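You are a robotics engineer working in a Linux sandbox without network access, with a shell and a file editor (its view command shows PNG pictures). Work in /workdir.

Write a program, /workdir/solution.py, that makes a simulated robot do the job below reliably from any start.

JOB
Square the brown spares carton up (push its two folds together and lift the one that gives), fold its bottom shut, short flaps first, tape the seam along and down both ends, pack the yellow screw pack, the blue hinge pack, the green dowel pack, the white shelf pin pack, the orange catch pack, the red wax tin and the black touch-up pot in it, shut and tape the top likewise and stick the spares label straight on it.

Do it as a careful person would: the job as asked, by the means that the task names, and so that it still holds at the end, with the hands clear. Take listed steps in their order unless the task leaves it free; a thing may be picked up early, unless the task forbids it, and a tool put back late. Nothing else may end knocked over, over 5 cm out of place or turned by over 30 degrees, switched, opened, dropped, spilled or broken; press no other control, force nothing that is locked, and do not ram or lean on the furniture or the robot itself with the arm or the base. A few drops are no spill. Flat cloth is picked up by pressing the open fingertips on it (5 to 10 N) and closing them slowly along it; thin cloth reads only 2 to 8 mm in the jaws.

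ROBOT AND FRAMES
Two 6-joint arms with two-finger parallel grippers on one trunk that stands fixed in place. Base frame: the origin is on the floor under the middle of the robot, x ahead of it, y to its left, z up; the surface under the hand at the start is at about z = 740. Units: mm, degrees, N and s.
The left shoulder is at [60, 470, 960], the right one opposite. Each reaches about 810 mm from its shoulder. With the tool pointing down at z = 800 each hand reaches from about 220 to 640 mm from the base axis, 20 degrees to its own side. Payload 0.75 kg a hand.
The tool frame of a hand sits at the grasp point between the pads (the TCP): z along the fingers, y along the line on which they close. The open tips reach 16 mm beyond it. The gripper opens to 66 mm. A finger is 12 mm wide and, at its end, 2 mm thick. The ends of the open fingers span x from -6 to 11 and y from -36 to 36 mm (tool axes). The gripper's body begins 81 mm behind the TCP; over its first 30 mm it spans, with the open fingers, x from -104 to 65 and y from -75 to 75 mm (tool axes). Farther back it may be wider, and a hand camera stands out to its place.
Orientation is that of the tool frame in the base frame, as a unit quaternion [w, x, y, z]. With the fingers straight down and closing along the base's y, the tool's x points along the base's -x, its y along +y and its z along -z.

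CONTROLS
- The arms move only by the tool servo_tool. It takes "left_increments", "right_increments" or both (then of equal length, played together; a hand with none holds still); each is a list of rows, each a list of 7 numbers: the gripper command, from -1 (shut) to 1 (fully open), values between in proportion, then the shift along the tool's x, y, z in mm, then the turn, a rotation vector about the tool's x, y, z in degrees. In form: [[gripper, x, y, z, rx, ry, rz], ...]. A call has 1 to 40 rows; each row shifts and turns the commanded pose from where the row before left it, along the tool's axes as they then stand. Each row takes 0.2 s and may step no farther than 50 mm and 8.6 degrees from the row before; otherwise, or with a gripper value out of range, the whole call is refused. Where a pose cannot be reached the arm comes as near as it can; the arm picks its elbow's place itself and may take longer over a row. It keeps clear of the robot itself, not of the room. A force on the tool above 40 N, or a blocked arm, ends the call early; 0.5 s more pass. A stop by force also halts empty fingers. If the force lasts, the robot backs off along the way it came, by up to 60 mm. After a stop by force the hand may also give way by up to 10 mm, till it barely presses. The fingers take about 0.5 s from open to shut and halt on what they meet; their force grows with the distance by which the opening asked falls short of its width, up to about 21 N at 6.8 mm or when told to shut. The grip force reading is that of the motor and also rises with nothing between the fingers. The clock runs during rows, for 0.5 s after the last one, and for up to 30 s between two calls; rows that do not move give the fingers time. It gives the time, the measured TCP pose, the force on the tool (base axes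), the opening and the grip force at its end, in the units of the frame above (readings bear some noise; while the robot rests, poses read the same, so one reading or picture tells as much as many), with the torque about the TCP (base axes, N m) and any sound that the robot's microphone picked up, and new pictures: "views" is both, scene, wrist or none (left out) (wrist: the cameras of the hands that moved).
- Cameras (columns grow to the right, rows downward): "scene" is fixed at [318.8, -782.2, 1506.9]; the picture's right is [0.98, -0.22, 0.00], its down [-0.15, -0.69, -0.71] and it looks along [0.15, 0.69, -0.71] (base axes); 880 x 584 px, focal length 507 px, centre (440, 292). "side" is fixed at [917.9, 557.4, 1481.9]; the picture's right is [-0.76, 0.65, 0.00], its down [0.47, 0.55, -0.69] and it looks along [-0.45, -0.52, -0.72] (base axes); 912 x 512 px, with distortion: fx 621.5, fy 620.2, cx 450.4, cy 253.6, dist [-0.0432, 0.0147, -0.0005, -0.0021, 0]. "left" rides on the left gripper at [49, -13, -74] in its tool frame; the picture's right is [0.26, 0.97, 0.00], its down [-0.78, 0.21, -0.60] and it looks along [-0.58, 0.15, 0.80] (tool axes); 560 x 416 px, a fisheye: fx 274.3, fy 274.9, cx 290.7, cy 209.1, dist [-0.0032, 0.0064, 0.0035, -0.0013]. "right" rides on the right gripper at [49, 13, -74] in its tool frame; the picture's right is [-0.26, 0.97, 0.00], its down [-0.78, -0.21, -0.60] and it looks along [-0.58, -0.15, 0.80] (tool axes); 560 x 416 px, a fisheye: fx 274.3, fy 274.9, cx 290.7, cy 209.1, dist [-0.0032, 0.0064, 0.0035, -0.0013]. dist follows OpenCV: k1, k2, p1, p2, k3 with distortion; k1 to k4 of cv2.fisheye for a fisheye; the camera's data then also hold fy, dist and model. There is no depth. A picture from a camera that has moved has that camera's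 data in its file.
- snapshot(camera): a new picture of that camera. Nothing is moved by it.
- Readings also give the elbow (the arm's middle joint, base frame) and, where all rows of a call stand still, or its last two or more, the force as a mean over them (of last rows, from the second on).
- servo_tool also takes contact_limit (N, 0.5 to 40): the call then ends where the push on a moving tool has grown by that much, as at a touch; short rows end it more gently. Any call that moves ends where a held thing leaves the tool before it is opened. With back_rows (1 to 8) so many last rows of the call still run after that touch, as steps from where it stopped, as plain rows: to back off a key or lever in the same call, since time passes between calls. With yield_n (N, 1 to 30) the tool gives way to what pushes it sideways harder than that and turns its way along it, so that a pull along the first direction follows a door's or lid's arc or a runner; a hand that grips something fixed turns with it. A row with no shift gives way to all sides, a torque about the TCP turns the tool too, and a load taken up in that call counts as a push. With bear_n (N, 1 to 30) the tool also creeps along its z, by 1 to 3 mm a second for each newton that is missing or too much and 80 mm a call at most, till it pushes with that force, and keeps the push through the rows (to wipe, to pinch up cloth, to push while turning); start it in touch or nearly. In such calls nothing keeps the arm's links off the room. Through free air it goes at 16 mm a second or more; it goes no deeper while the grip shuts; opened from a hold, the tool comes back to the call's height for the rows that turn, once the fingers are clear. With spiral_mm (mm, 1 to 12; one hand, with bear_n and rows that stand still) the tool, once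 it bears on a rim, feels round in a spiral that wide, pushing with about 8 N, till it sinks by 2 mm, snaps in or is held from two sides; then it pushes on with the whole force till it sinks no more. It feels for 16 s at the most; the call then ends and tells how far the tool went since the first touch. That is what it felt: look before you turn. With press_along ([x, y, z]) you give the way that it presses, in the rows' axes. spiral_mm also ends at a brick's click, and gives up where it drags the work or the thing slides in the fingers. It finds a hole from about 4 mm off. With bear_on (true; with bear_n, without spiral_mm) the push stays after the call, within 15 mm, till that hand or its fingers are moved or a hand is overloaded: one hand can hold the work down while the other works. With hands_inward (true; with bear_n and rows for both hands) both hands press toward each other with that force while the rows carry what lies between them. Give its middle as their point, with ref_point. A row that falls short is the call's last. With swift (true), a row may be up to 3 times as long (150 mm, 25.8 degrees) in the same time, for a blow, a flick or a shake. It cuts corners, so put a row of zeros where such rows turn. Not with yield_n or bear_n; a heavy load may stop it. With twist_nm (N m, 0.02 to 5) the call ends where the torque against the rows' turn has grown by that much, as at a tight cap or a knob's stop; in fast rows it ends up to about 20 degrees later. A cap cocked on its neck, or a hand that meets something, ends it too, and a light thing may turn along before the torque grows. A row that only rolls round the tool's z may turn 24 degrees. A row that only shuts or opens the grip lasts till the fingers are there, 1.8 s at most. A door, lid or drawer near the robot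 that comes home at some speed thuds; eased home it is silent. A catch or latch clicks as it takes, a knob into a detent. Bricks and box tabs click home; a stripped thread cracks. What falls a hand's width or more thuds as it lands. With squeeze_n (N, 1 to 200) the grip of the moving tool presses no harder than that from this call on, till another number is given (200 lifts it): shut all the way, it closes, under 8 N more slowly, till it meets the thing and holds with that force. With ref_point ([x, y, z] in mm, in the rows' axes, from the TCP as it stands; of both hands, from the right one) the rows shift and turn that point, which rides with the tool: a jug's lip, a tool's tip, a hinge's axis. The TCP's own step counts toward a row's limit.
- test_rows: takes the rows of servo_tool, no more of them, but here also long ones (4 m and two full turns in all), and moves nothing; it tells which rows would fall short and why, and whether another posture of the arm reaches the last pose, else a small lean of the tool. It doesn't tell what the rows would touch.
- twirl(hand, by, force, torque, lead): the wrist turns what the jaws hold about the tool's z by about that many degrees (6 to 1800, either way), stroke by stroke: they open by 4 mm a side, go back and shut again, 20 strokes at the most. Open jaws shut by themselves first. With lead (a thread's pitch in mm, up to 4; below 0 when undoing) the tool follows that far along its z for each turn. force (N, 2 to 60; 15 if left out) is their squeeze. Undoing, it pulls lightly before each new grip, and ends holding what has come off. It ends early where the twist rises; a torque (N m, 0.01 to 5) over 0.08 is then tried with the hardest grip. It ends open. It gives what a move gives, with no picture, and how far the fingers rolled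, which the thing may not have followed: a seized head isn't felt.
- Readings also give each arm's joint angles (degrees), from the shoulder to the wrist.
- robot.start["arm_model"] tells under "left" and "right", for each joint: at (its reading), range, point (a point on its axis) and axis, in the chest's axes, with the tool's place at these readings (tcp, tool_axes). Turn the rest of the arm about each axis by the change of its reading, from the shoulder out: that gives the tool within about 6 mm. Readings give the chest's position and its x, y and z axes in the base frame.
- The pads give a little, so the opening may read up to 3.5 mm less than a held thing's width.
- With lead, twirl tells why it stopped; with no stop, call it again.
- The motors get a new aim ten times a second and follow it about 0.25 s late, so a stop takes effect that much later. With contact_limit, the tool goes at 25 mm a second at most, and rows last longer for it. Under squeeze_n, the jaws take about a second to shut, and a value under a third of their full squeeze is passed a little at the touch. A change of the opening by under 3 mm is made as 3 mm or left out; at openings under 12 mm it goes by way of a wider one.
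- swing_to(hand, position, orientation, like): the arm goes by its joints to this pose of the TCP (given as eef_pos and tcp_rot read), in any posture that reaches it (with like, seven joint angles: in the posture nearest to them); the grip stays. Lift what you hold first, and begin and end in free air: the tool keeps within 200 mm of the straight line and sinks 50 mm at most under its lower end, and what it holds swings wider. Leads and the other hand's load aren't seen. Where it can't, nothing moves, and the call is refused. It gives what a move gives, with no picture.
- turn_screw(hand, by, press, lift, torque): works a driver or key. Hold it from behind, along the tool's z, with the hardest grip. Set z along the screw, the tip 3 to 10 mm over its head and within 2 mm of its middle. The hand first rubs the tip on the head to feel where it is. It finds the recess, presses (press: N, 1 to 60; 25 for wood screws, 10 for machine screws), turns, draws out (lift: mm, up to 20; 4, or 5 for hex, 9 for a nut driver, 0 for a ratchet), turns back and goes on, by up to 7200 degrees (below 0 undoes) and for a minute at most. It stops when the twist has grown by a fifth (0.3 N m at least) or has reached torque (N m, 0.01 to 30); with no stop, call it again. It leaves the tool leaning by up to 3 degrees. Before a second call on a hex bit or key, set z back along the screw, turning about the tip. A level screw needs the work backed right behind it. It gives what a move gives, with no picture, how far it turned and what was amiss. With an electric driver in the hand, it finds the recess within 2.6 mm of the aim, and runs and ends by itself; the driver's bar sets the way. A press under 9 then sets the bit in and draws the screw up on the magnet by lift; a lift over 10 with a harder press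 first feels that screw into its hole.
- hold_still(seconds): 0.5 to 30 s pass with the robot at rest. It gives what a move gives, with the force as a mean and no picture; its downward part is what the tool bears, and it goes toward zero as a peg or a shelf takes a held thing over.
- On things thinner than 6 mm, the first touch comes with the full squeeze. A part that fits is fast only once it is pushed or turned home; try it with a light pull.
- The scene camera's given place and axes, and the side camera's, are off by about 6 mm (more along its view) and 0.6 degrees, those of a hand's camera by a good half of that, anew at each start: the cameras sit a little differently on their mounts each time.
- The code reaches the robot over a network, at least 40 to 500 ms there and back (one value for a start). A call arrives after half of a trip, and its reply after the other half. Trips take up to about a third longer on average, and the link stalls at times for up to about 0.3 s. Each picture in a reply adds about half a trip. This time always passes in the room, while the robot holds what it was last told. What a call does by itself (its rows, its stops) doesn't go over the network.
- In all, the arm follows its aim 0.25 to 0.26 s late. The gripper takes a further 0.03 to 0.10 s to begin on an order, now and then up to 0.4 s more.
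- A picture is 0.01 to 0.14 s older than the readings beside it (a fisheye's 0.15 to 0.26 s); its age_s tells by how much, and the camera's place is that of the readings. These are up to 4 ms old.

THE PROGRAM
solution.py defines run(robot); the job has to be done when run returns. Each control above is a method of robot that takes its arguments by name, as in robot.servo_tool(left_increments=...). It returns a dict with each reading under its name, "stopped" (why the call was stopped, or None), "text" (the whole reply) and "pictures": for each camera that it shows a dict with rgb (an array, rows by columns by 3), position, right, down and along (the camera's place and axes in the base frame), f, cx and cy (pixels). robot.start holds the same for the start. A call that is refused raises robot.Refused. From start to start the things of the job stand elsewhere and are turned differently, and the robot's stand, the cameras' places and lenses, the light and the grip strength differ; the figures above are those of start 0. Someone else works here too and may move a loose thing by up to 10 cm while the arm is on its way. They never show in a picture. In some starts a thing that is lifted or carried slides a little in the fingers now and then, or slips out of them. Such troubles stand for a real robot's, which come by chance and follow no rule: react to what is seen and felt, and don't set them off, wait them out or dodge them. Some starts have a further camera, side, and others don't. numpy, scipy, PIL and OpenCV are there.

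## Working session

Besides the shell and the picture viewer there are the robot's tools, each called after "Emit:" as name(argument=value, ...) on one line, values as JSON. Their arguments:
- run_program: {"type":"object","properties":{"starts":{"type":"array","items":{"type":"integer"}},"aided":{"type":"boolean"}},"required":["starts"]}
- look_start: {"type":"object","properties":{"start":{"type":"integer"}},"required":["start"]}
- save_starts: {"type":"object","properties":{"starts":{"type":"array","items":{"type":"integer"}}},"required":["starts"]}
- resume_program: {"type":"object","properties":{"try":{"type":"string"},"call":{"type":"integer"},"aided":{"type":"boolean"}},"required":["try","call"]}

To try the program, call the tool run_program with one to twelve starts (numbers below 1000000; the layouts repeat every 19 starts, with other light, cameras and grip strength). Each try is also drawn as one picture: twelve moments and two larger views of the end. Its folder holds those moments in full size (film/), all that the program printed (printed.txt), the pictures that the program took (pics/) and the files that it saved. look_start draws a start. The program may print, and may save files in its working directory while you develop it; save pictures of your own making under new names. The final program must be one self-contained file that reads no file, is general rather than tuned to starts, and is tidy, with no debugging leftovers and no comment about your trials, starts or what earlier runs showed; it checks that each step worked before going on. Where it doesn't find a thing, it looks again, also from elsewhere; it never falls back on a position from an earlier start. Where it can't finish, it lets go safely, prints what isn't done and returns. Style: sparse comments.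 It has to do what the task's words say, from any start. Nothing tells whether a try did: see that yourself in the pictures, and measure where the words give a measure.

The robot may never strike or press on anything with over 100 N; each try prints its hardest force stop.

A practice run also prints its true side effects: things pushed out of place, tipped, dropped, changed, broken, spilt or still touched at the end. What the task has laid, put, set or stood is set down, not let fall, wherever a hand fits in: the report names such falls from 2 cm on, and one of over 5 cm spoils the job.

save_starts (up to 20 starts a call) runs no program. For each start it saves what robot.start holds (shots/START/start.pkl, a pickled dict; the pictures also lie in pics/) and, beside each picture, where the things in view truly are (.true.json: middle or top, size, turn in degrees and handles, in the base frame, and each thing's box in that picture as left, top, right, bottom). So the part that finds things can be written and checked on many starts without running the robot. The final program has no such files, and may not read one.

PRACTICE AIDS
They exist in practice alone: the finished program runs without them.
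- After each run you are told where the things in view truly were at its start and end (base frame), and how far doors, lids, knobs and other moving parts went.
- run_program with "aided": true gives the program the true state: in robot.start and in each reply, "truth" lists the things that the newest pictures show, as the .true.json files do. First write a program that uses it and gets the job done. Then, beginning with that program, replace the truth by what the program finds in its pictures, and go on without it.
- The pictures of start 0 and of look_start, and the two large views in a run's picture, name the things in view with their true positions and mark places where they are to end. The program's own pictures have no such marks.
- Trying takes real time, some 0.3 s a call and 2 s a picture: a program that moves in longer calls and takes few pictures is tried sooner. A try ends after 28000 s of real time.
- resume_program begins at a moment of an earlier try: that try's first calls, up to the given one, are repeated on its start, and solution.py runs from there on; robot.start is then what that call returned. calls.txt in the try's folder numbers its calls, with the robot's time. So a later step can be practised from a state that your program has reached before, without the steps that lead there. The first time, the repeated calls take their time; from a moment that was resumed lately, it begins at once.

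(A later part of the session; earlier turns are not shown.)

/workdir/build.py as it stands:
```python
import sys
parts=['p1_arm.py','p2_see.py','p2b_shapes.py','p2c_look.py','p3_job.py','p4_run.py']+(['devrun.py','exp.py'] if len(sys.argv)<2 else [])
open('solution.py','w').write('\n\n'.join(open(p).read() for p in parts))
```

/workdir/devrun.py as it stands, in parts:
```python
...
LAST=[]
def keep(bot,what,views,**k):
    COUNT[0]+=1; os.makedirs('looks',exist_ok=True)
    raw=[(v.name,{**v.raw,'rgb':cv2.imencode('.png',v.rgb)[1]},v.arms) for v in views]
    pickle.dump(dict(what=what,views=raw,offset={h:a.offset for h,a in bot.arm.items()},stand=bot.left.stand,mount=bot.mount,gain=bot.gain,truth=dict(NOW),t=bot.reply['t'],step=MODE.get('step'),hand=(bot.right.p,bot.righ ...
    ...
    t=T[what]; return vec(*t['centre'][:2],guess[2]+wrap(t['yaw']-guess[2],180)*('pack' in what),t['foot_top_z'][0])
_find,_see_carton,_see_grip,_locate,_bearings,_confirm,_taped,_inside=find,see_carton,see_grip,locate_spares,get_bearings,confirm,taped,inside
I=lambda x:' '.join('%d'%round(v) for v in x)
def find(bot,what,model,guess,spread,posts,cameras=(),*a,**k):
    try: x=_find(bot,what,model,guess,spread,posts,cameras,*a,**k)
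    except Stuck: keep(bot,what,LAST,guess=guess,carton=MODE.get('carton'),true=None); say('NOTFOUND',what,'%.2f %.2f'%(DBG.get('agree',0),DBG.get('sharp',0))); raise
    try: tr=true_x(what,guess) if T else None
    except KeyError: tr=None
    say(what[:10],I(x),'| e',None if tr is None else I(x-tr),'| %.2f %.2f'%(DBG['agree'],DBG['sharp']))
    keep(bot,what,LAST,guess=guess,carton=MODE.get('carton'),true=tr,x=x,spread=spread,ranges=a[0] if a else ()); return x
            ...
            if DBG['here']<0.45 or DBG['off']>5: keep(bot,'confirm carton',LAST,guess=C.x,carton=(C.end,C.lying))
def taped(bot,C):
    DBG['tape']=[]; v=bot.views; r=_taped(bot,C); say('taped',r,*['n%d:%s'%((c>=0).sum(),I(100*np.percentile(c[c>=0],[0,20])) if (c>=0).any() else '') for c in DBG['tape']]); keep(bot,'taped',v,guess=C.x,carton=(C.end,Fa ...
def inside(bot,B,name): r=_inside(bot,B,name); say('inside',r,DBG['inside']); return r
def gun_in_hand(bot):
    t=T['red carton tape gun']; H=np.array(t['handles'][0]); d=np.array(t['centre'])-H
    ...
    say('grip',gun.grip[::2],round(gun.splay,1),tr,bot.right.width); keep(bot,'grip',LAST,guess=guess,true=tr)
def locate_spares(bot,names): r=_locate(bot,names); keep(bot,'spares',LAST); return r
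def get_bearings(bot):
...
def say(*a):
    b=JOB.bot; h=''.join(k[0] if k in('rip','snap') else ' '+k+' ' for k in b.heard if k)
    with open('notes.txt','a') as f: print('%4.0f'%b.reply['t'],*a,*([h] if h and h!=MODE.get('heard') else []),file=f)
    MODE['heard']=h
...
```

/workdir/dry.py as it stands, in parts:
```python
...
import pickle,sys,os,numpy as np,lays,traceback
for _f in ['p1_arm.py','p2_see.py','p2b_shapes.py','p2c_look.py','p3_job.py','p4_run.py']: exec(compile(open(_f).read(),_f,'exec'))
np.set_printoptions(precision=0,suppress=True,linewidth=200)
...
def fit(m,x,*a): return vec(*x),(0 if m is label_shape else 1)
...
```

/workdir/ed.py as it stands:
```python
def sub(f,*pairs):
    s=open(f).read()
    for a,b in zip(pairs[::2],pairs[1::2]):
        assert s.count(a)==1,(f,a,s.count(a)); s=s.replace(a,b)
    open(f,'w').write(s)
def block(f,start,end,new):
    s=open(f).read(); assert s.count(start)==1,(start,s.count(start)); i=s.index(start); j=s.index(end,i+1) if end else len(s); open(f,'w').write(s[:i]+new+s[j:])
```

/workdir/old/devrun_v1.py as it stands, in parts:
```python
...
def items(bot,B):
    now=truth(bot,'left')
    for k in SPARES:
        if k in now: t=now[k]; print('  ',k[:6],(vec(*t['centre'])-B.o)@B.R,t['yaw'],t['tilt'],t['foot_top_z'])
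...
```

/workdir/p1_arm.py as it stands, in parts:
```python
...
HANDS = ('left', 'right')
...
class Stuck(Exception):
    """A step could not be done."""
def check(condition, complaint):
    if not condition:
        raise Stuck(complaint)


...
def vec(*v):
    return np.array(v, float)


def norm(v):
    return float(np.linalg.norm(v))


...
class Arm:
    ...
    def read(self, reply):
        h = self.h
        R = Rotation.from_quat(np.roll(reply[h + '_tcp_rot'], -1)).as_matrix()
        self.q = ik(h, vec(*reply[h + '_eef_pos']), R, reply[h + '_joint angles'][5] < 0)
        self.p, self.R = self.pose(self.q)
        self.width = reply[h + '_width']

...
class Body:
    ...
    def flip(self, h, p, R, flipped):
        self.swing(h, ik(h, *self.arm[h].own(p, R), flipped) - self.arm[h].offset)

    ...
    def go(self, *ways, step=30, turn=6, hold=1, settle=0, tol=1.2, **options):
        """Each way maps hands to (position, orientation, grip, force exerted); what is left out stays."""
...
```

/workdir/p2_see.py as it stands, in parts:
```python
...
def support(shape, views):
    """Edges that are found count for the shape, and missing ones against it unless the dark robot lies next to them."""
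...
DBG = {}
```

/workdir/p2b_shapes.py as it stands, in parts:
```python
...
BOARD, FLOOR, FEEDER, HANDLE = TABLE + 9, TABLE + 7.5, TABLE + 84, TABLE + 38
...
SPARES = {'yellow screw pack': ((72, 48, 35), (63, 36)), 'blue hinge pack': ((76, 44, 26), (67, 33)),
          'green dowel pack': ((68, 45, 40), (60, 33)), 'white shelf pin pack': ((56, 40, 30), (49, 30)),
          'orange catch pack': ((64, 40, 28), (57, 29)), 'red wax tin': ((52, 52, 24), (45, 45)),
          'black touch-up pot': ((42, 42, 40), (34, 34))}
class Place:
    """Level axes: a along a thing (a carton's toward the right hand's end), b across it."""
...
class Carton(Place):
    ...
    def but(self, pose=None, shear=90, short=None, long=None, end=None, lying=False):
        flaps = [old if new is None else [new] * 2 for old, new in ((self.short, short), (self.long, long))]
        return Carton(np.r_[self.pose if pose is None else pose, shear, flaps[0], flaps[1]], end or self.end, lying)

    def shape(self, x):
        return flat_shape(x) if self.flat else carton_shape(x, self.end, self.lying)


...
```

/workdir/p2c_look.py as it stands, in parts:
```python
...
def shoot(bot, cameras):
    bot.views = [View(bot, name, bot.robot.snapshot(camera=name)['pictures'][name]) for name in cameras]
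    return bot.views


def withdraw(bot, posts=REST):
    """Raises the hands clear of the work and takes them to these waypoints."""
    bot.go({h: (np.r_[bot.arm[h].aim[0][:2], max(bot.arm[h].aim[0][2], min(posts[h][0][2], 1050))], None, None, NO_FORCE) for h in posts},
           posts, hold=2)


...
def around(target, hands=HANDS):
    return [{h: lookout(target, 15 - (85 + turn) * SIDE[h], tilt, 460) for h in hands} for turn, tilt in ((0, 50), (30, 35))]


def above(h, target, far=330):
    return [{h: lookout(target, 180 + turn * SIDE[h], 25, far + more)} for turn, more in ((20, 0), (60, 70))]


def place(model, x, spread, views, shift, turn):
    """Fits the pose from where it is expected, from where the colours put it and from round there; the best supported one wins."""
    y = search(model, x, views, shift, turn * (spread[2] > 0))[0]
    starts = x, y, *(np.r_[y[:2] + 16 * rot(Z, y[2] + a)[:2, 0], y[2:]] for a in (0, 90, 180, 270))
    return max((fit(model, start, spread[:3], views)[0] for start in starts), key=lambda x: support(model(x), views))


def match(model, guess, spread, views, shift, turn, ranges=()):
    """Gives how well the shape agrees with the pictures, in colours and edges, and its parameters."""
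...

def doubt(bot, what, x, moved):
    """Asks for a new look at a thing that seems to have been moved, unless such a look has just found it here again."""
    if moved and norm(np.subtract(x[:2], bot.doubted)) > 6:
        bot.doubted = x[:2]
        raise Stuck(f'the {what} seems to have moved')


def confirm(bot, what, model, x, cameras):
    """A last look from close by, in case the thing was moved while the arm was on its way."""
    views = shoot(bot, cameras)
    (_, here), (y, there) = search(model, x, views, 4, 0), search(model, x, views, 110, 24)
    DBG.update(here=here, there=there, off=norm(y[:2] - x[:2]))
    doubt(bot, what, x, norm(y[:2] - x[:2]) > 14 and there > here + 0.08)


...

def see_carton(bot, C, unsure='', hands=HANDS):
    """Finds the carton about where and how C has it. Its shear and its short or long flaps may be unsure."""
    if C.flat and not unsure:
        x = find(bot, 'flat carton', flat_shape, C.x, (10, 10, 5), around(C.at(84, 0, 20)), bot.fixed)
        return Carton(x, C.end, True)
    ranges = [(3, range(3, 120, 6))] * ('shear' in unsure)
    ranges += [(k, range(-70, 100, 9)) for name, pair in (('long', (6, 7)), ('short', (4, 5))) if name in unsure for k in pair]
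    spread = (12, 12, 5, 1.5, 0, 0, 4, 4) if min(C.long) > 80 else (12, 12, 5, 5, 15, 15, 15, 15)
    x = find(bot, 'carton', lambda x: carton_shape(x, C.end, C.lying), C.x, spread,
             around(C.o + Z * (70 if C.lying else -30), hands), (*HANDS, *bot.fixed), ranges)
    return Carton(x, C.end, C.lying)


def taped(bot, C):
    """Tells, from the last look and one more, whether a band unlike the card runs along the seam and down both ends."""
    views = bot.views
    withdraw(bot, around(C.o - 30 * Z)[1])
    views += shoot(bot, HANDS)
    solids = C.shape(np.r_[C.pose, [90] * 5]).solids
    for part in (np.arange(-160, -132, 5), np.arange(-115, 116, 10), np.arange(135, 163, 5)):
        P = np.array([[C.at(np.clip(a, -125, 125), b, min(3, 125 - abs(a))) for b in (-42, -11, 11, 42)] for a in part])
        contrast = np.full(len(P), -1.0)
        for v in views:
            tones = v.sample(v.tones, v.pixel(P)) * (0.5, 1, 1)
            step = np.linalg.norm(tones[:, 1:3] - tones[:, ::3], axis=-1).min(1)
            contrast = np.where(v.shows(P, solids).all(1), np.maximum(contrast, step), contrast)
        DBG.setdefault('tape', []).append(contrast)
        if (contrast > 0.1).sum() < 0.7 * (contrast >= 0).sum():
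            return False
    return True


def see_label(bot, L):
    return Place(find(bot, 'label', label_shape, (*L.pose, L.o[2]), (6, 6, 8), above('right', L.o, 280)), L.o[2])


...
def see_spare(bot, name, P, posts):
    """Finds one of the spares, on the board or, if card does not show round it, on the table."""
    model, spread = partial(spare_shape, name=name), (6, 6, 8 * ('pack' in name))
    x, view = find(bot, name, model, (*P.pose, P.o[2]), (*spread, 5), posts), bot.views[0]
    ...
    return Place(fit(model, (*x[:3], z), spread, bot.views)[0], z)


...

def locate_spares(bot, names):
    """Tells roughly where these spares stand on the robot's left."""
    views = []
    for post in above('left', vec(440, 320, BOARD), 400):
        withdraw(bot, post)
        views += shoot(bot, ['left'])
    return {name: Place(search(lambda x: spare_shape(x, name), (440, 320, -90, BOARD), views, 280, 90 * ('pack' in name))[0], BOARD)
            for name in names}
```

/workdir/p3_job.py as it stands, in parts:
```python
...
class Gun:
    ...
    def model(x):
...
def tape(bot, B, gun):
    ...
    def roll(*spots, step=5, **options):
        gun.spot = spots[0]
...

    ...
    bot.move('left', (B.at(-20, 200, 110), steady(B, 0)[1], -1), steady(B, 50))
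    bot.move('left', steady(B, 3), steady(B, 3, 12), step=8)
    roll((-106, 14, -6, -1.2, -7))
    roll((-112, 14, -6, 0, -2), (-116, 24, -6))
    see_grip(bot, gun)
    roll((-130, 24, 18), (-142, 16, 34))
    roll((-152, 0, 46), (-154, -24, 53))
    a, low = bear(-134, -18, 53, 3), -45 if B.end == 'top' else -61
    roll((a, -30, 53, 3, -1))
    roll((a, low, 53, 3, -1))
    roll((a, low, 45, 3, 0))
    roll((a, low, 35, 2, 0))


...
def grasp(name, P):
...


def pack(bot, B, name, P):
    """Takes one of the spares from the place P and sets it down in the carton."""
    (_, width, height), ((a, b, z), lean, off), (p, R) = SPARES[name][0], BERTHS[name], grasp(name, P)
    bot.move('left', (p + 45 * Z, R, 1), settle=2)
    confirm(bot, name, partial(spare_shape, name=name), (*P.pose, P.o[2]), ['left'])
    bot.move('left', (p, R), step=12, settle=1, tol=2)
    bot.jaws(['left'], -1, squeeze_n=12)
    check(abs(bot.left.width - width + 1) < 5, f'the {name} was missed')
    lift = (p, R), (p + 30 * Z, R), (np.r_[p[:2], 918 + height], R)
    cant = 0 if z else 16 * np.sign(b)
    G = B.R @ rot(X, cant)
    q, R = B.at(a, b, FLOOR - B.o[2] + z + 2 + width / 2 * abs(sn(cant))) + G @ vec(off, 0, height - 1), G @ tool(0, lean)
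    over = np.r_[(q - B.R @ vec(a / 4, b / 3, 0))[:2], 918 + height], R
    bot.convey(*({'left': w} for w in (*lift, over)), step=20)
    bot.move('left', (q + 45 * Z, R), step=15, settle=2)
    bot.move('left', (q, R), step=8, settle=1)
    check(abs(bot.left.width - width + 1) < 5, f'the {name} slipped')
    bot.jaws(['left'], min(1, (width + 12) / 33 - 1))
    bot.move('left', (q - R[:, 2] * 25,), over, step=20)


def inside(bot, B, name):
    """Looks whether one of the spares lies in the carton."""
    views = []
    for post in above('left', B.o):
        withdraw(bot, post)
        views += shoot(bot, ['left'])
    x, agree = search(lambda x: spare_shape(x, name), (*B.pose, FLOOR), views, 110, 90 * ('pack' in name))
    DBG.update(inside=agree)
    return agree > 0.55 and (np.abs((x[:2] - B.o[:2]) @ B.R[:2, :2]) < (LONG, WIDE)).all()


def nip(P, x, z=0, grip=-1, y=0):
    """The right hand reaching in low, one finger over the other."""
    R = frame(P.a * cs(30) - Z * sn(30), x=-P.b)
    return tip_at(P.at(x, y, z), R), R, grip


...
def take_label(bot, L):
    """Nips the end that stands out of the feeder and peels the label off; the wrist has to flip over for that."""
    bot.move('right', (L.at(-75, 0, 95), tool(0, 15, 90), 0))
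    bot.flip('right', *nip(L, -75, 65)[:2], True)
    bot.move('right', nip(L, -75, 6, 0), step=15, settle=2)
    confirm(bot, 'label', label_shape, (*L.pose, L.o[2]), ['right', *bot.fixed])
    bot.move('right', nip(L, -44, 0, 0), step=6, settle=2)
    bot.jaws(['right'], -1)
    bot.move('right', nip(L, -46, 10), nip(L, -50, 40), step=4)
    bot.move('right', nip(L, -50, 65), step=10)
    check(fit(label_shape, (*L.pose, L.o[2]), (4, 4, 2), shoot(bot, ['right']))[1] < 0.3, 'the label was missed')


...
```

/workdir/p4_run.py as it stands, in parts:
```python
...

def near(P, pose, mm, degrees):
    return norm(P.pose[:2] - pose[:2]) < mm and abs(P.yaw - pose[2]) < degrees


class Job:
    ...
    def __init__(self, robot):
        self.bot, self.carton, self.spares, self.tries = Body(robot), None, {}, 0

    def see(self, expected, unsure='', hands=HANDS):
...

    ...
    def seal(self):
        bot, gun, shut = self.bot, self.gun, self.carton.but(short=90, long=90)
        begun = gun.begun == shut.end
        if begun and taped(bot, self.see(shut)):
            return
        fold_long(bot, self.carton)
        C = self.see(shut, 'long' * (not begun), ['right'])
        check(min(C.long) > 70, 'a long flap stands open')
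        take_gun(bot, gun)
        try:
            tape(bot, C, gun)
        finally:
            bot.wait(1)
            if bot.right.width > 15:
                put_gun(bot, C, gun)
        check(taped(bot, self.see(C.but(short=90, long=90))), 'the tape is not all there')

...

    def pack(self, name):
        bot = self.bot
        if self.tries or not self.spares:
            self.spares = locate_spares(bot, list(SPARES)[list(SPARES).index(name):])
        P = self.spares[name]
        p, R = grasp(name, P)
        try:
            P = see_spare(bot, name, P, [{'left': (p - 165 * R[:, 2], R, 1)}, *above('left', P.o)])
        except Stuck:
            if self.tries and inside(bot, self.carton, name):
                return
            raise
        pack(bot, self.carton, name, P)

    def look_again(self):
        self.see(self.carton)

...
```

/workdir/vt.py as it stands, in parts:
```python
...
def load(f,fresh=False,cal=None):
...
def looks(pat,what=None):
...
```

```bash
cd /workdir; export OMP_NUM_THREADS=1; python - <<'E'
from ed import *
block('p2c_look.py','def doubt(','def see_carton(','''def confirm(bot, what, model, x, cameras, turn=4):
    """A last look from close by, in case the thing was moved meanwhile. A place that a new search has just found again is trusted."""
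    views = shoot(bot, cameras)
    y = place(model, x, (8, 8, turn), views, 110, 24)
    here, there = support(model(fit(model, x, (3, 3, turn / 2), views)[0]), views), support(model(y), views)
    DBG.update(here=here, there=there, off=norm(y[:2] - x[:2]))
    if (here < 5 or there > here + 8 and norm(y[:2] - x[:2]) > 9) and norm(np.subtract(x[:2], bot.doubted)) > 6:
        bot.doubted = x[:2]
        raise Stuck(f'the {what} seems to have moved')


def approach(bot, C, *ways, **options):
    bot.go(*ways, **options)
    confirm(bot, 'carton', C.shape, C.x, (*HANDS, *bot.fixed))


''')
block('p2c_look.py','def locate_spares(',None,'''def locate_spares(bot, names, target, spots, z=BOARD):
    """Tells which of these spares stand near the spots, and where."""
    views, found = [], {}
    for post in above('left', target, 400):
        withdraw(bot, post)
        views += shoot(bot, ['left'])
    for name in names:
        score, x = max(match(partial(spare_shape, name=name), (*spot, -90, z), (6, 6, 8 * ('pack' in name)), views, 100, 90) for spot in spots)
        DBG.setdefault('spares', {})[name] = score, x
        if score > 0.25:
            found[name] = Place(x, z)
    DBG['views'] = views
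    return found
''')
block('p2c_look.py','def taped(','def see_label(','''def taped(bot, C, tail):
    """Tells, from the last look and one more, whether a band unlike the card runs along the seam and so far down both ends."""
    views = bot.views
    withdraw(bot, around(C.o - 30 * Z)[1])
    views += shoot(bot, HANDS)
    solids = C.shape(np.r_[C.pose, [90] * 5]).solids
    ends = [s * (125 + down) for s in (-1, 1) for down in (np.arange(8, 24, 3), tail - np.arange(0, 7, 2))]
    for part in (*ends, np.arange(-115, 116, 10)):
''' + open('p2c_look.py').read().split("np.arange(135, 163, 5)):\n")[1].split('def see_label(')[0])
sub('p3_job.py',"confirm(bot, name, partial(spare_shape, name=name), (*P.pose, P.o[2]), ['left'])","confirm(bot, name, partial(spare_shape, name=name), (*P.pose, P.o[2]), ['left'], 4 * ('pack' in name))",
"""    roll((a, -30, 53, 3, -1))
    roll((a, low, 53, 3, -1))
    roll((a, low, 45, 3, 0))
""","""    for a in a + vec(1, 5, 9):
        roll((a, -30, 53, 3, -1))
        bot.heard = []
        roll((a, low, 53, 3, -1))
        if 'rip' in bot.heard or B.end == 'top':
            break
        roll((a, -20, 53, 3, 1))
    roll((a, low, 45, 3, 0))
""","""    bot.flip('right', *nip(L, -75, 65)[:2], True)
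""","""    for z in (65, 80, 55, 95):
        with suppress(bot.robot.Refused):
            bot.flip('right', *nip(L, -75, z)[:2], True)
            break
    check(bot.right.q[4] < 0, 'the wrist could not flip over')
""")
block('p3_job.py','def inside(','def nip(','')
block('p4_run.py','    def pack(self, name):','    def look_again(','''    def pack(self, name):
        bot, C = self.bot, self.carton
        if self.tries or name not in self.spares:
            self.spares = locate_spares(bot, list(SPARES)[list(SPARES).index(name):], vec(440, 320, BOARD), SPARES_AREA)
        if name not in self.spares:
            check(self.lifted == name and locate_spares(bot, [name], C.o, [C.o[:2]], FLOOR), f'the {name} was not found')
            return
        P = self.spares[name]
        p, R = grasp(name, P)
        P = see_spare(bot, name, P, [{'left': (p - 165 * R[:, 2], R, 1)}, *above('left', P.o)])
        self.lifted = name
        pack(bot, C, name, P)

''')
sub('p4_run.py',"self.bot, self.carton, self.spares, self.tries = Body(robot), None, {}, 0","self.bot, self.carton, self.spares, self.lifted, self.tries = Body(robot), None, {}, None, 0",
"\n\ndef near(","SPARES_AREA = [(x, y) for x in (280, 450, 620) for y in (230, 410)]\n\n\ndef near(",
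"""        begun = gun.begun == shut.end
        if begun and taped(bot, self.see(shut)):""","""        begun, tail = gun.begun == shut.end, 46 if self.tries < 3 else 30
        if begun and taped(bot, self.see(shut), tail):""",
"check(taped(bot, self.see(C.but(short=90, long=90))), 'the tape","check(taped(bot, self.see(C.but(short=90, long=90)), tail), 'the tape")
sub('devrun.py',"_find,_see_carton,_see_grip,_locate,_bearings,_confirm,_taped,_inside=find,see_carton,see_grip,locate_spares,get_bearings,confirm,taped,inside","_find,_see_carton,_see_grip,_locate,_bearings,_confirm,_taped=find,see_carton,see_grip,locate_spares,get_bearings,confirm,taped",
"def inside(bot,B,name): r=_inside(bot,B,name); say('inside',r,DBG['inside']); return r\n","",
"def locate_spares(bot,names): r=_locate(bot,names); keep(bot,'spares',LAST); return r","def locate_spares(bot,*a): DBG['spares']={}; r=_locate(bot,*a); say('spares',*['%s %.2f e%s'%(k[:3],s,I([norm(vec(*x[:2])-T[k]['centre'][:2])]) if k in T else '') for k,(s,x) in DBG['spares'].items()]); keep(bot,'spares',DBG['views']); return r",
"def taped(bot,C):","def taped(bot,C,tail):","_taped(bot,C)","_taped(bot,C,tail)","'| %.2f %.2f'%(DBG['agree'],DBG['sharp'])","'| %.2f'%DBG['agree']")
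block('devrun.py','def confirm(','def taped(','''def confirm(bot,what,model,x,*a):
    try: _confirm(bot,what,model,x,*a)
    finally:
        say('confirm',what[:10],I([DBG['here'],DBG['there'],DBG['off']]))
        if DBG['here']<20 or DBG['off']>6: keep(bot,'confirm '+what,LAST,guess=x,carton=MODE.get('carton'))
''')
E
sed -n '/^def taped/,/^def see_label/p' p2c_look.py; grep -n "inside\|locate_spares\|taped\|confirm\|approach" dry.py | cut -c1-220
cat > t44.py <<'E'
"spares: scores of present and absent ones; taped with the long tail"
exec(open('vt.py').read())
from multiprocessing import Pool
AREA=[(x, y) for x in (280, 450, 620) for y in (230, 410)]
def one(f):
    bot,views,d=load(f); out=[]; t=time.process_time()
    for name in SPARES:
        s,x=max(match(partial(spare_shape,name=name),(*p,-90,BOARD),(6,6,8*('pack' in name)),views,100,90) for p in AREA)
        tr=d['truth'].get(name); on=tr is not None and tr['centre'][1]>130
        out.append('%s%s%.2f%s'%(name[:2],'+' if on else '-',s,'!%d,%d'%x[:2] if on and norm(vec(*x[:2])-tr['centre'][:2])>12 or not on and s>0.25 else ''))
    return f.split('/')[1][9:],len(views),*out,'cpu %.0f'%(time.process_time()-t)
with Pool(2) as p:
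    for r in p.map(one,list(looks(sys.argv[1],['spares']))): print(*r)
E
python t44.py '070_*'
```

```text
def taped(bot, C, tail):
    """Tells, from the last look and one more, whether a band unlike the card runs along the seam and so far down both ends."""
    views = bot.views
    withdraw(bot, around(C.o - 30 * Z)[1])
    views += shoot(bot, HANDS)
    solids = C.shape(np.r_[C.pose, [90] * 5]).solids
    ends = [s * (125 + down) for s in (-1, 1) for down in (np.arange(8, 24, 3), tail - np.arange(0, 7, 2))]
    for part in (*ends, np.arange(-115, 116, 10)):
        P = np.array([[C.at(np.clip(a, -125, 125), b, min(3, 125 - abs(a))) for b in (-42, -11, 11, 42)] for a in part])
        contrast = np.full(len(P), -1.0)
        for v in views:
            tones = v.sample(v.tones, v.pixel(P)) * (0.5, 1, 1)
            step = np.linalg.norm(tones[:, 1:3] - tones[:, ::3], axis=-1).min(1)
            contrast = np.where(v.shows(P, solids).all(1), np.maximum(contrast, step), contrast)
        DBG.setdefault('tape', []).append(contrast)
        if (contrast > 0.1).sum() < 0.7 * (contrast >= 0).sum():
            return False
    return True


def see_label(bot, L):
49:def confirm(*a): F.pics+=3
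50:def taped(bot,C): withdraw(bot, around(C.o - 30 * Z)[1]); return True
51:def locate_spares(bot,names):
114 1 ye+0.37 bl+0.61 gr+0.29 wh+0.59 or+0.52 re+0.63 bl+0.51 cpu 11
116 1 ye+0.45 bl+0.58 gr+0.25 wh+0.54 or+0.33 re+0.62 bl+0.53 cpu 11
116 1 ye+0.45 bl+0.59 gr+0.25 wh+0.54 or+0.32 re+0.56 bl+0.48 cpu 10
117 1 ye+0.57 bl+0.42 gr+0.36 wh+0.38 or+0.58 re+0.36 bl+0.44 cpu 11
119 1 ye+0.47 bl+0.59 gr+0.32 wh+0.44 or+0.52 re+0.68 bl+0.58 cpu 11
120 1 ye+0.50 bl+0.57 gr+0.28 wh+0.54 or+0.33 re+0.57 bl+0.44 cpu 10
121 1 ye+0.43 bl+0.51 gr+0.26 wh+0.56 or+0.54 re+0.62 bl+0.50 cpu 10
121 1 ye-0.07 bl-0.07 gr+0.35 wh+0.54 or+0.55 re+0.59 bl+0.52 cpu 10
123 1 ye+0.70 bl+0.44 gr+0.39 wh+0.42 or+0.59 re+0.41 bl+0.60 cpu 10
123 1 ye-0.06 bl-0.12 gr-0.07 wh+0.25!374,354 or+0.62 re+0.45 bl+0.55 cpu 10
125 1 ye+0.58 bl+0.58 gr+0.34 wh+0.50 or+0.40 re+0.69 bl+0.58 cpu 10
127 1 ye+0.58 bl+0.61 gr+0.26 wh+0.50 or+0.31 re+0.63 bl+0.25!231,343 cpu 10
128 1 ye+0.54 bl+0.66 gr+0.28 wh+0.46 or+0.36 re+0.65 bl+0.51 cpu 11
130 1 ye+0.58 bl+0.62 gr+0.31 wh+0.61 or+0.31 re+0.70 bl+0.60 cpu 10
130 1 ye+0.58 bl+0.64 gr+0.36 wh+0.62 or+0.33 re+0.70 bl+0.59 cpu 10
130 1 ye-0.03 bl-0.06 gr-0.04 wh-0.18 or+0.41 re+0.69 bl+0.57 cpu 10
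131 1 ye+0.53 bl+0.58 gr+0.22 wh+0.51 or+0.30 re+0.67 bl+0.53 cpu 11
```

```bash
cd /workdir && ls && wc -l p*.py dry.py devrun.py exp.py build.py && cat exp.py && cat dry.py
```

```text
__pycache__
ba.py
build.py
c2.py
cam.py
core.py
d0.py
d1.py
design.py
devrun.py
dry.py
dx.py
ed.py
exp.py
kin.py
lay.py
lays.py
mk.py
old
p1_arm.py
p2_see.py
p2b_shapes.py
p2c_look.py
p3_job.py
p4_run.py
pics
runs
sh.py
shots
show.py
solution.py
start0
t1.py
t10.py
t11.py
t12.py
t13.py
t14.py
t15.py
t16.py
t17.py
t18.py
t19.py
t2.py
t20.py
t21.py
t3.py
t30.py
t31.py
t32.py
t33.py
t34.py
t35.py
t36.py
t37.py
t38.py
t39.py
t4.py
t40.py
t41.py
t42.py
t43.py
t44.py
t5.py
t6.py
t7.py
t8.py
t9.py
tools.py
tr.py
v
vt.py
vv.py
  311 p1_arm.py
  330 p2_see.py
  113 p2b_shapes.py
  207 p2c_look.py
  418 p3_job.py
  173 p4_run.py
   77 dry.py
  124 devrun.py
    4 exp.py
    3 build.py
 1760 total
def run(robot):
    if int(os.getcwd().split('start')[-1])%2: robot.start['pictures'].pop('side',0)
    FILM.update(lay_label=['left','scene'])
    play(robot)
"dry.py LAYOUTS [noise]: kinematic stand-in; prints joint margins and clearances per step (worst over layouts)"
from scipy.spatial.distance import cdist
import pickle,sys,os,numpy as np,lays,traceback
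for _f in ['p1_arm.py','p2_see.py','p2b_shapes.py','p2c_look.py','p3_job.py','p4_run.py']: exec(compile(open(_f).read(),_f,'exec'))
np.set_printoptions(precision=0,suppress=True,linewidth=200)
BODY=np.array([(x,y,z) for x in(-20,20) for y in(-75,-37,0,37,75) for z in(-70,-97)]+[(62,y,z) for y in(-25,25) for z in(-66,-88)]+[(x,y,z) for x in(-110,-70) for y in(-21,21) for z in(-95,-132)]+[(42*cs(a),42*sn(a),z) for a in range(0,360,45) for z in(-110,-170,-235)],float)
def fingers(w): return np.array([(x*(6+.38*d),s*(w/2+2+.38*d),16-d) for d in(0,15,30,45,64) for x in(-1,0,1) for s in(-1,1)])
def dist(P,o):
    v=(P-o[0])@rot(Z,o[2]); d=np.abs(v)-o[1] if o[3]=='b' else np.c_[np.hypot(v[:,0],v[:,1])-o[1][0],np.abs(v[:,2])-o[1][2]]
    return (np.linalg.norm(np.maximum(d,0),axis=1)+np.minimum(d.max(1),0)).min()
class Fake:
    class Refused(Exception): pass
    def __init__(s,n):
        s.start=pickle.load(open(f'shots/{n}/start.pkl','rb')); s.pose={h:[vec(*s.start[h+'_eef_pos']),Rotation.from_quat(np.roll(s.start[h+'_tcp_rot'],-1)).as_matrix()] for h in HANDS}; s.t=s.n=s.pics=0; s.fl={h:False for h in HANDS}; s.w=3; s.g={h:66 for h in HANDS}; s.log={}
        s.T=T={**lays.things(0),**lays.things(n)}; t=T['spares label']; s.L=L=Place((*t['centre'][:2],t['yaw']+90),FEEDER); s.G=G=Place((*L.at(-91,118,0)[:2],L.yaw+2),HANDLE)
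        s.obs={'plat':(vec(0,0,500),vec(170,900,333),0,'b'),'roll':(G.at(131,29,0),vec(55,55,29),0,'c'),'nose':(G.at(205,-20,0),vec(42,22,30),G.yaw,'b'),'handle':(G.at(8,0,0),vec(64,12,14),G.yaw,'b'),'feeder':(L.at(28,0,-40),vec(60,59,38),L.yaw,'b'),'sheet':(vec(790,30,850),vec(100,220,130),0,'b'),'table':(vec(600,0,700),vec(385,900,40),0,'b')}
        for k in SPARES: t=T[k]; s.obs[k.split()[0]]=(vec(*t['centre']),vec(*t['size'])/2,t['yaw'],'b' if 'pack' in k else 'c')
    def rep(s):
        r={'t':s.t,'stopped':None,'heard':'rip'}; s.n+=1
        for h,(p,R) in s.pose.items():
            q=ik(h,p,R,s.fl[h]); r.update({h+'_eef_pos':p,h+'_tcp_rot':np.roll(Rotation.from_matrix(R).as_quat(),1),h+'_joint angles':np.insert(q*JOINT_SIGN[h],2,0),h+'_width':s.w+(s.n%2*2 if getattr(s,'pry',0) else 0)})
        return r
    def note(s,k,v): s.log[k]=min(s.log.get(k,999),v)
    def servo_tool(s,**k):
        for i in range(max(len(k.get(h+'_increments',[])) for h in HANDS)):
            PP=[]
            for h in HANDS:
                r=k[h+'_increments'][i] if h+'_increments' in k else None
                if r:
                    assert norm(r[1:4])<50 and norm(r[4:])<8.6,(h,r)
                    p,R=s.pose[h]; s.pose[h]=[p+R@r[1:4],R@spin(r[4:])]; s.g[h]=33*(r[0]+1)
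                p,R=s.pose[h]; B=p+BODY@R.T; P=np.vstack([B,p+fingers(s.g[h])@R.T]); PP.append(P)
                if r:
                    q=ik(h,p,R,s.fl[h]); m=np.r_[np.minimum(q-LOW,HIGH-q)]; s.note(h[0]+'q%d'%(m.argmin()+1),m.min()*2); s.note(h[0]+'sing',abs(q[4])*1.5)
                    for name,o in s.obs.items(): s.note(h[0]+':'+name,dist(B if name=='table' else P,o))
            s.note('hands',cdist(*PP).min()); s.t+=0.2
        s.t+=0.5; return s.rep()
    def swing_to(s,hand,position,orientation,like): s.pose[hand]=[vec(*position),Rotation.from_quat(np.roll(orientation,-1)).as_matrix()]; s.fl[hand]=like[5]<0; return s.rep()
    def hold_still(s,seconds): s.t+=seconds; return s.rep()
def shoot(bot,cams): F.pics+=len(cams); return []
def balance(*a): pass
Arm.miss=np.zeros(3)
def calibrate(bot,v): return {k:999 for k in bot.mount}
class Room:
    def __init__(s,*a): s.edge=EDGE
    def about(s,pose,a,b): P=Place(pose,0); return min((P.at(u,v,0)-F.L.o)@F.L.b-205 for u in a for v in b)
def see_grip(bot,gun): gun.splay=int(os.environ.get('SP',33))
def fit(m,x,*a): return vec(*x),(0 if m is label_shape else 1)
def confirm(*a): F.pics+=3
def taped(bot,C): withdraw(bot, around(C.o - 30 * Z)[1]); return True
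def locate_spares(bot,names):
    for post in above('left', vec(440, 320, BOARD), 400): withdraw(bot,post)
    return {n:Place((*F.T[n]['centre'][:2],F.T[n]['yaw']),BOARD) for n in names}
def see_spare(bot,name,P,posts): return Place(find(bot,name,0,(*P.pose,BOARD),0,posts),BOARD)
_tape=tape
def tape(*a): F.pry=1; _tape(*a); F.pry=0
def find(bot,what,model,guess,spread,posts,*a,**k):
    for post in posts[:1+ALT]+posts[:ALT]:
        if post: withdraw(bot,post)
    F.pics+=4; x=vec(*guess); F.w=22 if what=='tape gun' else 3
    if what in SPARES: F.w=SPARES[what][0][1]; F.obs.pop(what.split()[0],0)
    elif what=='label' and x[3]==FEEDER: x[:3]=F.L.pose
    elif what=='flat carton' and x[0]==430: t=F.T['brown spares carton']; x[:3]=*t['centre'][:2],t['yaw']
    elif 'carton' in what: x[:3]+=rng.uniform(-1,1,3)*NOISE*vec(1,1,.3)*(.4 if 'flat' in what else 1)
    return x
NOISE=float(sys.argv[2]); ALT=int(os.environ.get('ALT',0)); W={}
for n in eval(sys.argv[1]):
    rng=np.random.default_rng(n); EDGE=(220,255,293)[n%3]; F=Fake(n); job=Job(F)
    for i,step in enumerate(s for w in job.plan().values() for s in w):
        name=getattr(step,'__name__','pack'); i=9 if name=='pack' else i
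        F.log={}
        try: step()
        except (Stuck,AssertionError) as e: print(n,EDGE,i,name,e,[(f.name,f.lineno) for f in traceback.extract_tb(e.__traceback__) if 'p3' in f.filename or 'p2c' in f.filename][:2]); break
        for k,v in F.log.items(): W.setdefault((i,name),{}).setdefault(k,[]).append((round(v),n))
    print(n,'t%.0f calls%d pics%d'%(F.t,F.n,F.pics),end='; ')
print()
for s,d in W.items(): print(*s,*['%s=%d@%d'%(k,*min(v)) for k,v in d.items() if min(v)[0]<16])
```

```bash
cd /workdir && cat p2c_look.py
```

```text
# ---------------------------------------------------------------- looking

NO_FORCE = np.zeros(3)
# poses of the left hand for the calibration (position, azimuth, lean, roll); the right hand mirrors them
TOUR = ((320, 390, 1050, -50, 40, 20), (480, 480, 960, -110, 50, -100), (290, 500, 1080, -60, 40, -120), (280, 230, 940, 40, 10, 130),
        (510, 190, 940, 60, 30, 70), (380, -50, 970, -20, 55, 110), (550, -20, 920, -40, 40, -30), (490, 70, 930, -110, 30, 150),
        (340, -140, 970, -110, 55, -90), (260, 70, 1000, -80, 60, -110))
REST = {'left': (vec(330, 400, 1060), tool(-30, 10), 1, NO_FORCE), 'right': (vec(300, -440, 1060), tool(15, 10), 1, NO_FORCE)}


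def shoot(bot, cameras):
    bot.views = [View(bot, name, bot.robot.snapshot(camera=name)['pictures'][name]) for name in cameras]
    return bot.views


def withdraw(bot, posts=REST):
    """Raises the hands clear of the work and takes them to these waypoints."""
    bot.go({h: (np.r_[bot.arm[h].aim[0][:2], max(bot.arm[h].aim[0][2], min(posts[h][0][2], 1050))], None, None, NO_FORCE) for h in posts},
           posts, hold=2)


def rest(bot):
    """Swings the hands to rest; a right wrist that is flipped over is first taken to where it has room to turn back."""
    if bot.right.goal[4] < 0:
        bot.move('right', nip(Place((250, -265, -22), 950), 0, grip=None))
    for h in HANDS:
        try:
            bot.flip(h, *REST[h][:2], False)
        except bot.robot.Refused:
            withdraw(bot, {h: REST[h]})


def let_go(bot):
    """Opens the jaws a little, backs the hands out of the work and takes them to rest."""
    arms = bot.arm.items()
    with suppress(Stuck):
        bot.go({h: (None, None, min(1, (arm.width + 12) / 33 - 1) if arm.width > 1 else -1, NO_FORCE) for h, arm in arms}, hold=4)
    for back, up in ((20, 5), (20, 10), (0, 50), (0, 50), (0, 50), (0, 50)):
        for h, arm in arms:
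            if arm.p[2] < (1040 if arm.q[4] > 0 else 900):
                with suppress(Stuck):
                    bot.move(h, bot.shifted(h, up * Z - back * arm.R[:, 2]), step=12)
    rest(bot)


def get_bearings(bot):
    for h, arm in bot.arm.items():
        bot.swing(h, arm.q)
    views = []
    for shift in (0, -20):
        withdraw(bot)
        views += shoot(bot, [name for name in bot.mount if name not in HANDS])
        for h in HANDS:
            for x, y, z, azimuth, lean, roll in TOUR:
                s = -SIDE[h]
                bot.move(h, (vec(x, y * s, z - shift), tool(azimuth * s, lean + shift / 4, roll * s), 1), hold=3)
                views += shoot(bot, [h])
            withdraw(bot, {h: REST[h]})
        balance(bot, views)
        agreed = calibrate(bot, views)
        bot.fixed = [name for name in bot.mount if name not in HANDS and agreed[name] > 0.5]
        for arm in bot.arm.values():
            arm.p, arm.R = arm.pose(arm.q)
        if min(agreed[h] for h in HANDS) > 0.5:
            return views
    raise Stuck('the cameras could not be calibrated')


def lookout(target, azimuth, tilt, far):
    R = tool(azimuth + 180, tilt - 20)
    return target + far * rot(Z, azimuth) @ vec(sn(tilt), 0, cs(tilt)) - R @ vec(49, 0, -74), R, 1, NO_FORCE


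def around(target, hands=HANDS):
    return [{h: lookout(target, 15 - (85 + turn) * SIDE[h], tilt, 460) for h in hands} for turn, tilt in ((0, 50), (30, 35))]


def above(h, target, far=330):
    return [{h: lookout(target, 180 + turn * SIDE[h], 25, far + more)} for turn, more in ((20, 0), (60, 70))]


def place(model, x, spread, views, shift, turn):
    """Fits the pose from where it is expected, from where the colours put it and from round there; the best supported one wins."""
    y = search(model, x, views, shift, turn * (spread[2] > 0))[0]
    starts = x, y, *(np.r_[y[:2] + 16 * rot(Z, y[2] + a)[:2, 0], y[2:]] for a in (0, 90, 180, 270))
    return max((fit(model, start, spread[:3], views)[0] for start in starts), key=lambda x: support(model(x), views))


def match(model, guess, spread, views, shift, turn, ranges=()):
    """Gives how well the shape agrees with the pictures, in colours and edges, and its parameters."""
    x = y = place(model, guess, spread, views, shift, turn)
    for k, values in ranges:
        y = scan(model, y, views, k, values)
    if (y != x).any():
        x = place(model, y, spread, views, 24, 6)
    x, sharp = fit(model, x, spread, views)
    return search(model, x, views, 4, 0)[1] * sharp, tuple(x)


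def find(bot, what, model, guess, spread, posts, cameras=(), ranges=()):
    """Looks for a thing near where it should be and farther off, then from elsewhere."""
    for post in posts:
        with suppress(Stuck):
            withdraw(bot, post)
            views = shoot(bot, {*post, *cameras})
            score, x = max(match(model, guess, spread, views, shift, turn, ranges) for shift, turn in ((24, 6), (150, 40)))
            DBG.update(agree=score, sharp=0)
            if score > 0.27:
                return vec(*x)
    raise Stuck(f'the {what} was not found')


def confirm(bot, what, model, x, cameras, turn=4):
    """A last look from close by, in case the thing was moved meanwhile. A place that a new search has just found again is trusted."""
    views = shoot(bot, cameras)
    y = place(model, x, (8, 8, turn), views, 110, 24)
    here, there = support(model(fit(model, x, (3, 3, turn / 2), views)[0]), views), support(model(y), views)
    DBG.update(here=here, there=there, off=norm(y[:2] - x[:2]))
    if (here < 5 or there > here + 8 and norm(y[:2] - x[:2]) > 9) and norm(np.subtract(x[:2], bot.doubted)) > 6:
        bot.doubted = x[:2]
        raise Stuck(f'the {what} seems to have moved')


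def approach(bot, C, *ways, **options):
    bot.go(*ways, **options)
    confirm(bot, 'carton', C.shape, C.x, (*HANDS, *bot.fixed))


def see_carton(bot, C, unsure='', hands=HANDS):
    """Finds the carton about where and how C has it. Its shear and its short or long flaps may be unsure."""
    if C.flat and not unsure:
        x = find(bot, 'flat carton', flat_shape, C.x, (10, 10, 5), around(C.at(84, 0, 20)), bot.fixed)
        return Carton(x, C.end, True)
    ranges = [(3, range(3, 120, 6))] * ('shear' in unsure)
    ranges += [(k, range(-70, 100, 9)) for name, pair in (('long', (6, 7)), ('short', (4, 5))) if name in unsure for k in pair]
    spread = (12, 12, 5, 1.5, 0, 0, 4, 4) if min(C.long) > 80 else (12, 12, 5, 5, 15, 15, 15, 15)
    x = find(bot, 'carton', lambda x: carton_shape(x, C.end, C.lying), C.x, spread,
             around(C.o + Z * (70 if C.lying else -30), hands), (*HANDS, *bot.fixed), ranges)
    return Carton(x, C.end, C.lying)


def taped(bot, C, tail):
    """Tells, from the last look and one more, whether a band unlike the card runs along the seam and so far down both ends."""
    views = bot.views
    withdraw(bot, around(C.o - 30 * Z)[1])
    views += shoot(bot, HANDS)
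    solids = C.shape(np.r_[C.pose, [90] * 5]).solids
    ends = [s * (125 + down) for s in (-1, 1) for down in (np.arange(8, 24, 3), tail - np.arange(0, 7, 2))]
    for part in (*ends, np.arange(-115, 116, 10)):
        P = np.array([[C.at(np.clip(a, -125, 125), b, min(3, 125 - abs(a))) for b in (-42, -11, 11, 42)] for a in part])
        contrast = np.full(len(P), -1.0)
        for v in views:
            tones = v.sample(v.tones, v.pixel(P)) * (0.5, 1, 1)
            step = np.linalg.norm(tones[:, 1:3] - tones[:, ::3], axis=-1).min(1)
            contrast = np.where(v.shows(P, solids).all(1), np.maximum(contrast, step), contrast)
        DBG.setdefault('tape', []).append(contrast)
        if (contrast > 0.1).sum() < 0.7 * (contrast >= 0).sum():
            return False
    return True


def see_label(bot, L):
    return Place(find(bot, 'label', label_shape, (*L.pose, L.o[2]), (6, 6, 8), above('right', L.o, 280)), L.o[2])


def see_gun(bot, G):
    return Place(find(bot, 'tape gun', lying_gun, G.pose, (8, 8, 5), above('right', G.at(90, 0, 0))), HANDLE)


def see_spare(bot, name, P, posts):
    """Finds one of the spares, on the board or, if card does not show round it, on the table."""
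    model, spread = partial(spare_shape, name=name), (6, 6, 8 * ('pack' in name))
    x, view = find(bot, name, model, (*P.pose, P.o[2]), (*spread, 5), posts), bot.views[0]
    z = TABLE if view.sample(view.colour('table'), view.pixel(model(x).spots['card table'])).mean() > 0.6 else BOARD
    return Place(fit(model, (*x[:3], z), spread, bot.views)[0], z)


class Room:
    """How far each spot of the table lies from the things on it, the flat carton aside."""

    def __init__(self, views, C):
        P = plane(np.arange(170, 700, 3), np.arange(-400, 320, 3), TABLE)
        free = sum(v.sample(v.colour('table'), v.pixel(P)) * v.shows(P) for v in views) > 0.9
        ends = [np.argmax(column) for column in free.T]
        self.edge = 170 + 3 * np.percentile(ends, 25)
        free |= (np.abs((P - C.at(84, 0, 0)) @ C.R) < (211, 144, 1)).all(-1) | (P[..., 0] < self.edge + 15)
        self.gap = 3 * cv2.distanceTransform(cv2.medianBlur(free.astype(np.uint8), 5), cv2.DIST_L2, 5)

    def about(self, pose, a, b):
        """The least gap round a rectangle."""
        P = plane(np.linspace(*a, 30), np.linspace(*b, 30), 0) @ rot(Z, pose[2]).T + pose
        return self.gap[((P[..., 0] - 168.5) // 3).astype(int).clip(0), ((P[..., 1] + 401.5) // 3).astype(int)].min()


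def locate_spares(bot, names, target, spots, z=BOARD):
    """Tells which of these spares stand near the spots, and where."""
    views, found = [], {}
    for post in above('left', target, 400):
        withdraw(bot, post)
        views += shoot(bot, ['left'])
    for name in names:
        score, x = max(match(partial(spare_shape, name=name), (*spot, -90, z), (6, 6, 8 * ('pack' in name)), views, 100, 90) for spot in spots)
        DBG.setdefault('spares', {})[name] = score, x
        if score > 0.25:
            found[name] = Place(x, z)
    DBG['views'] = views
    return found
```

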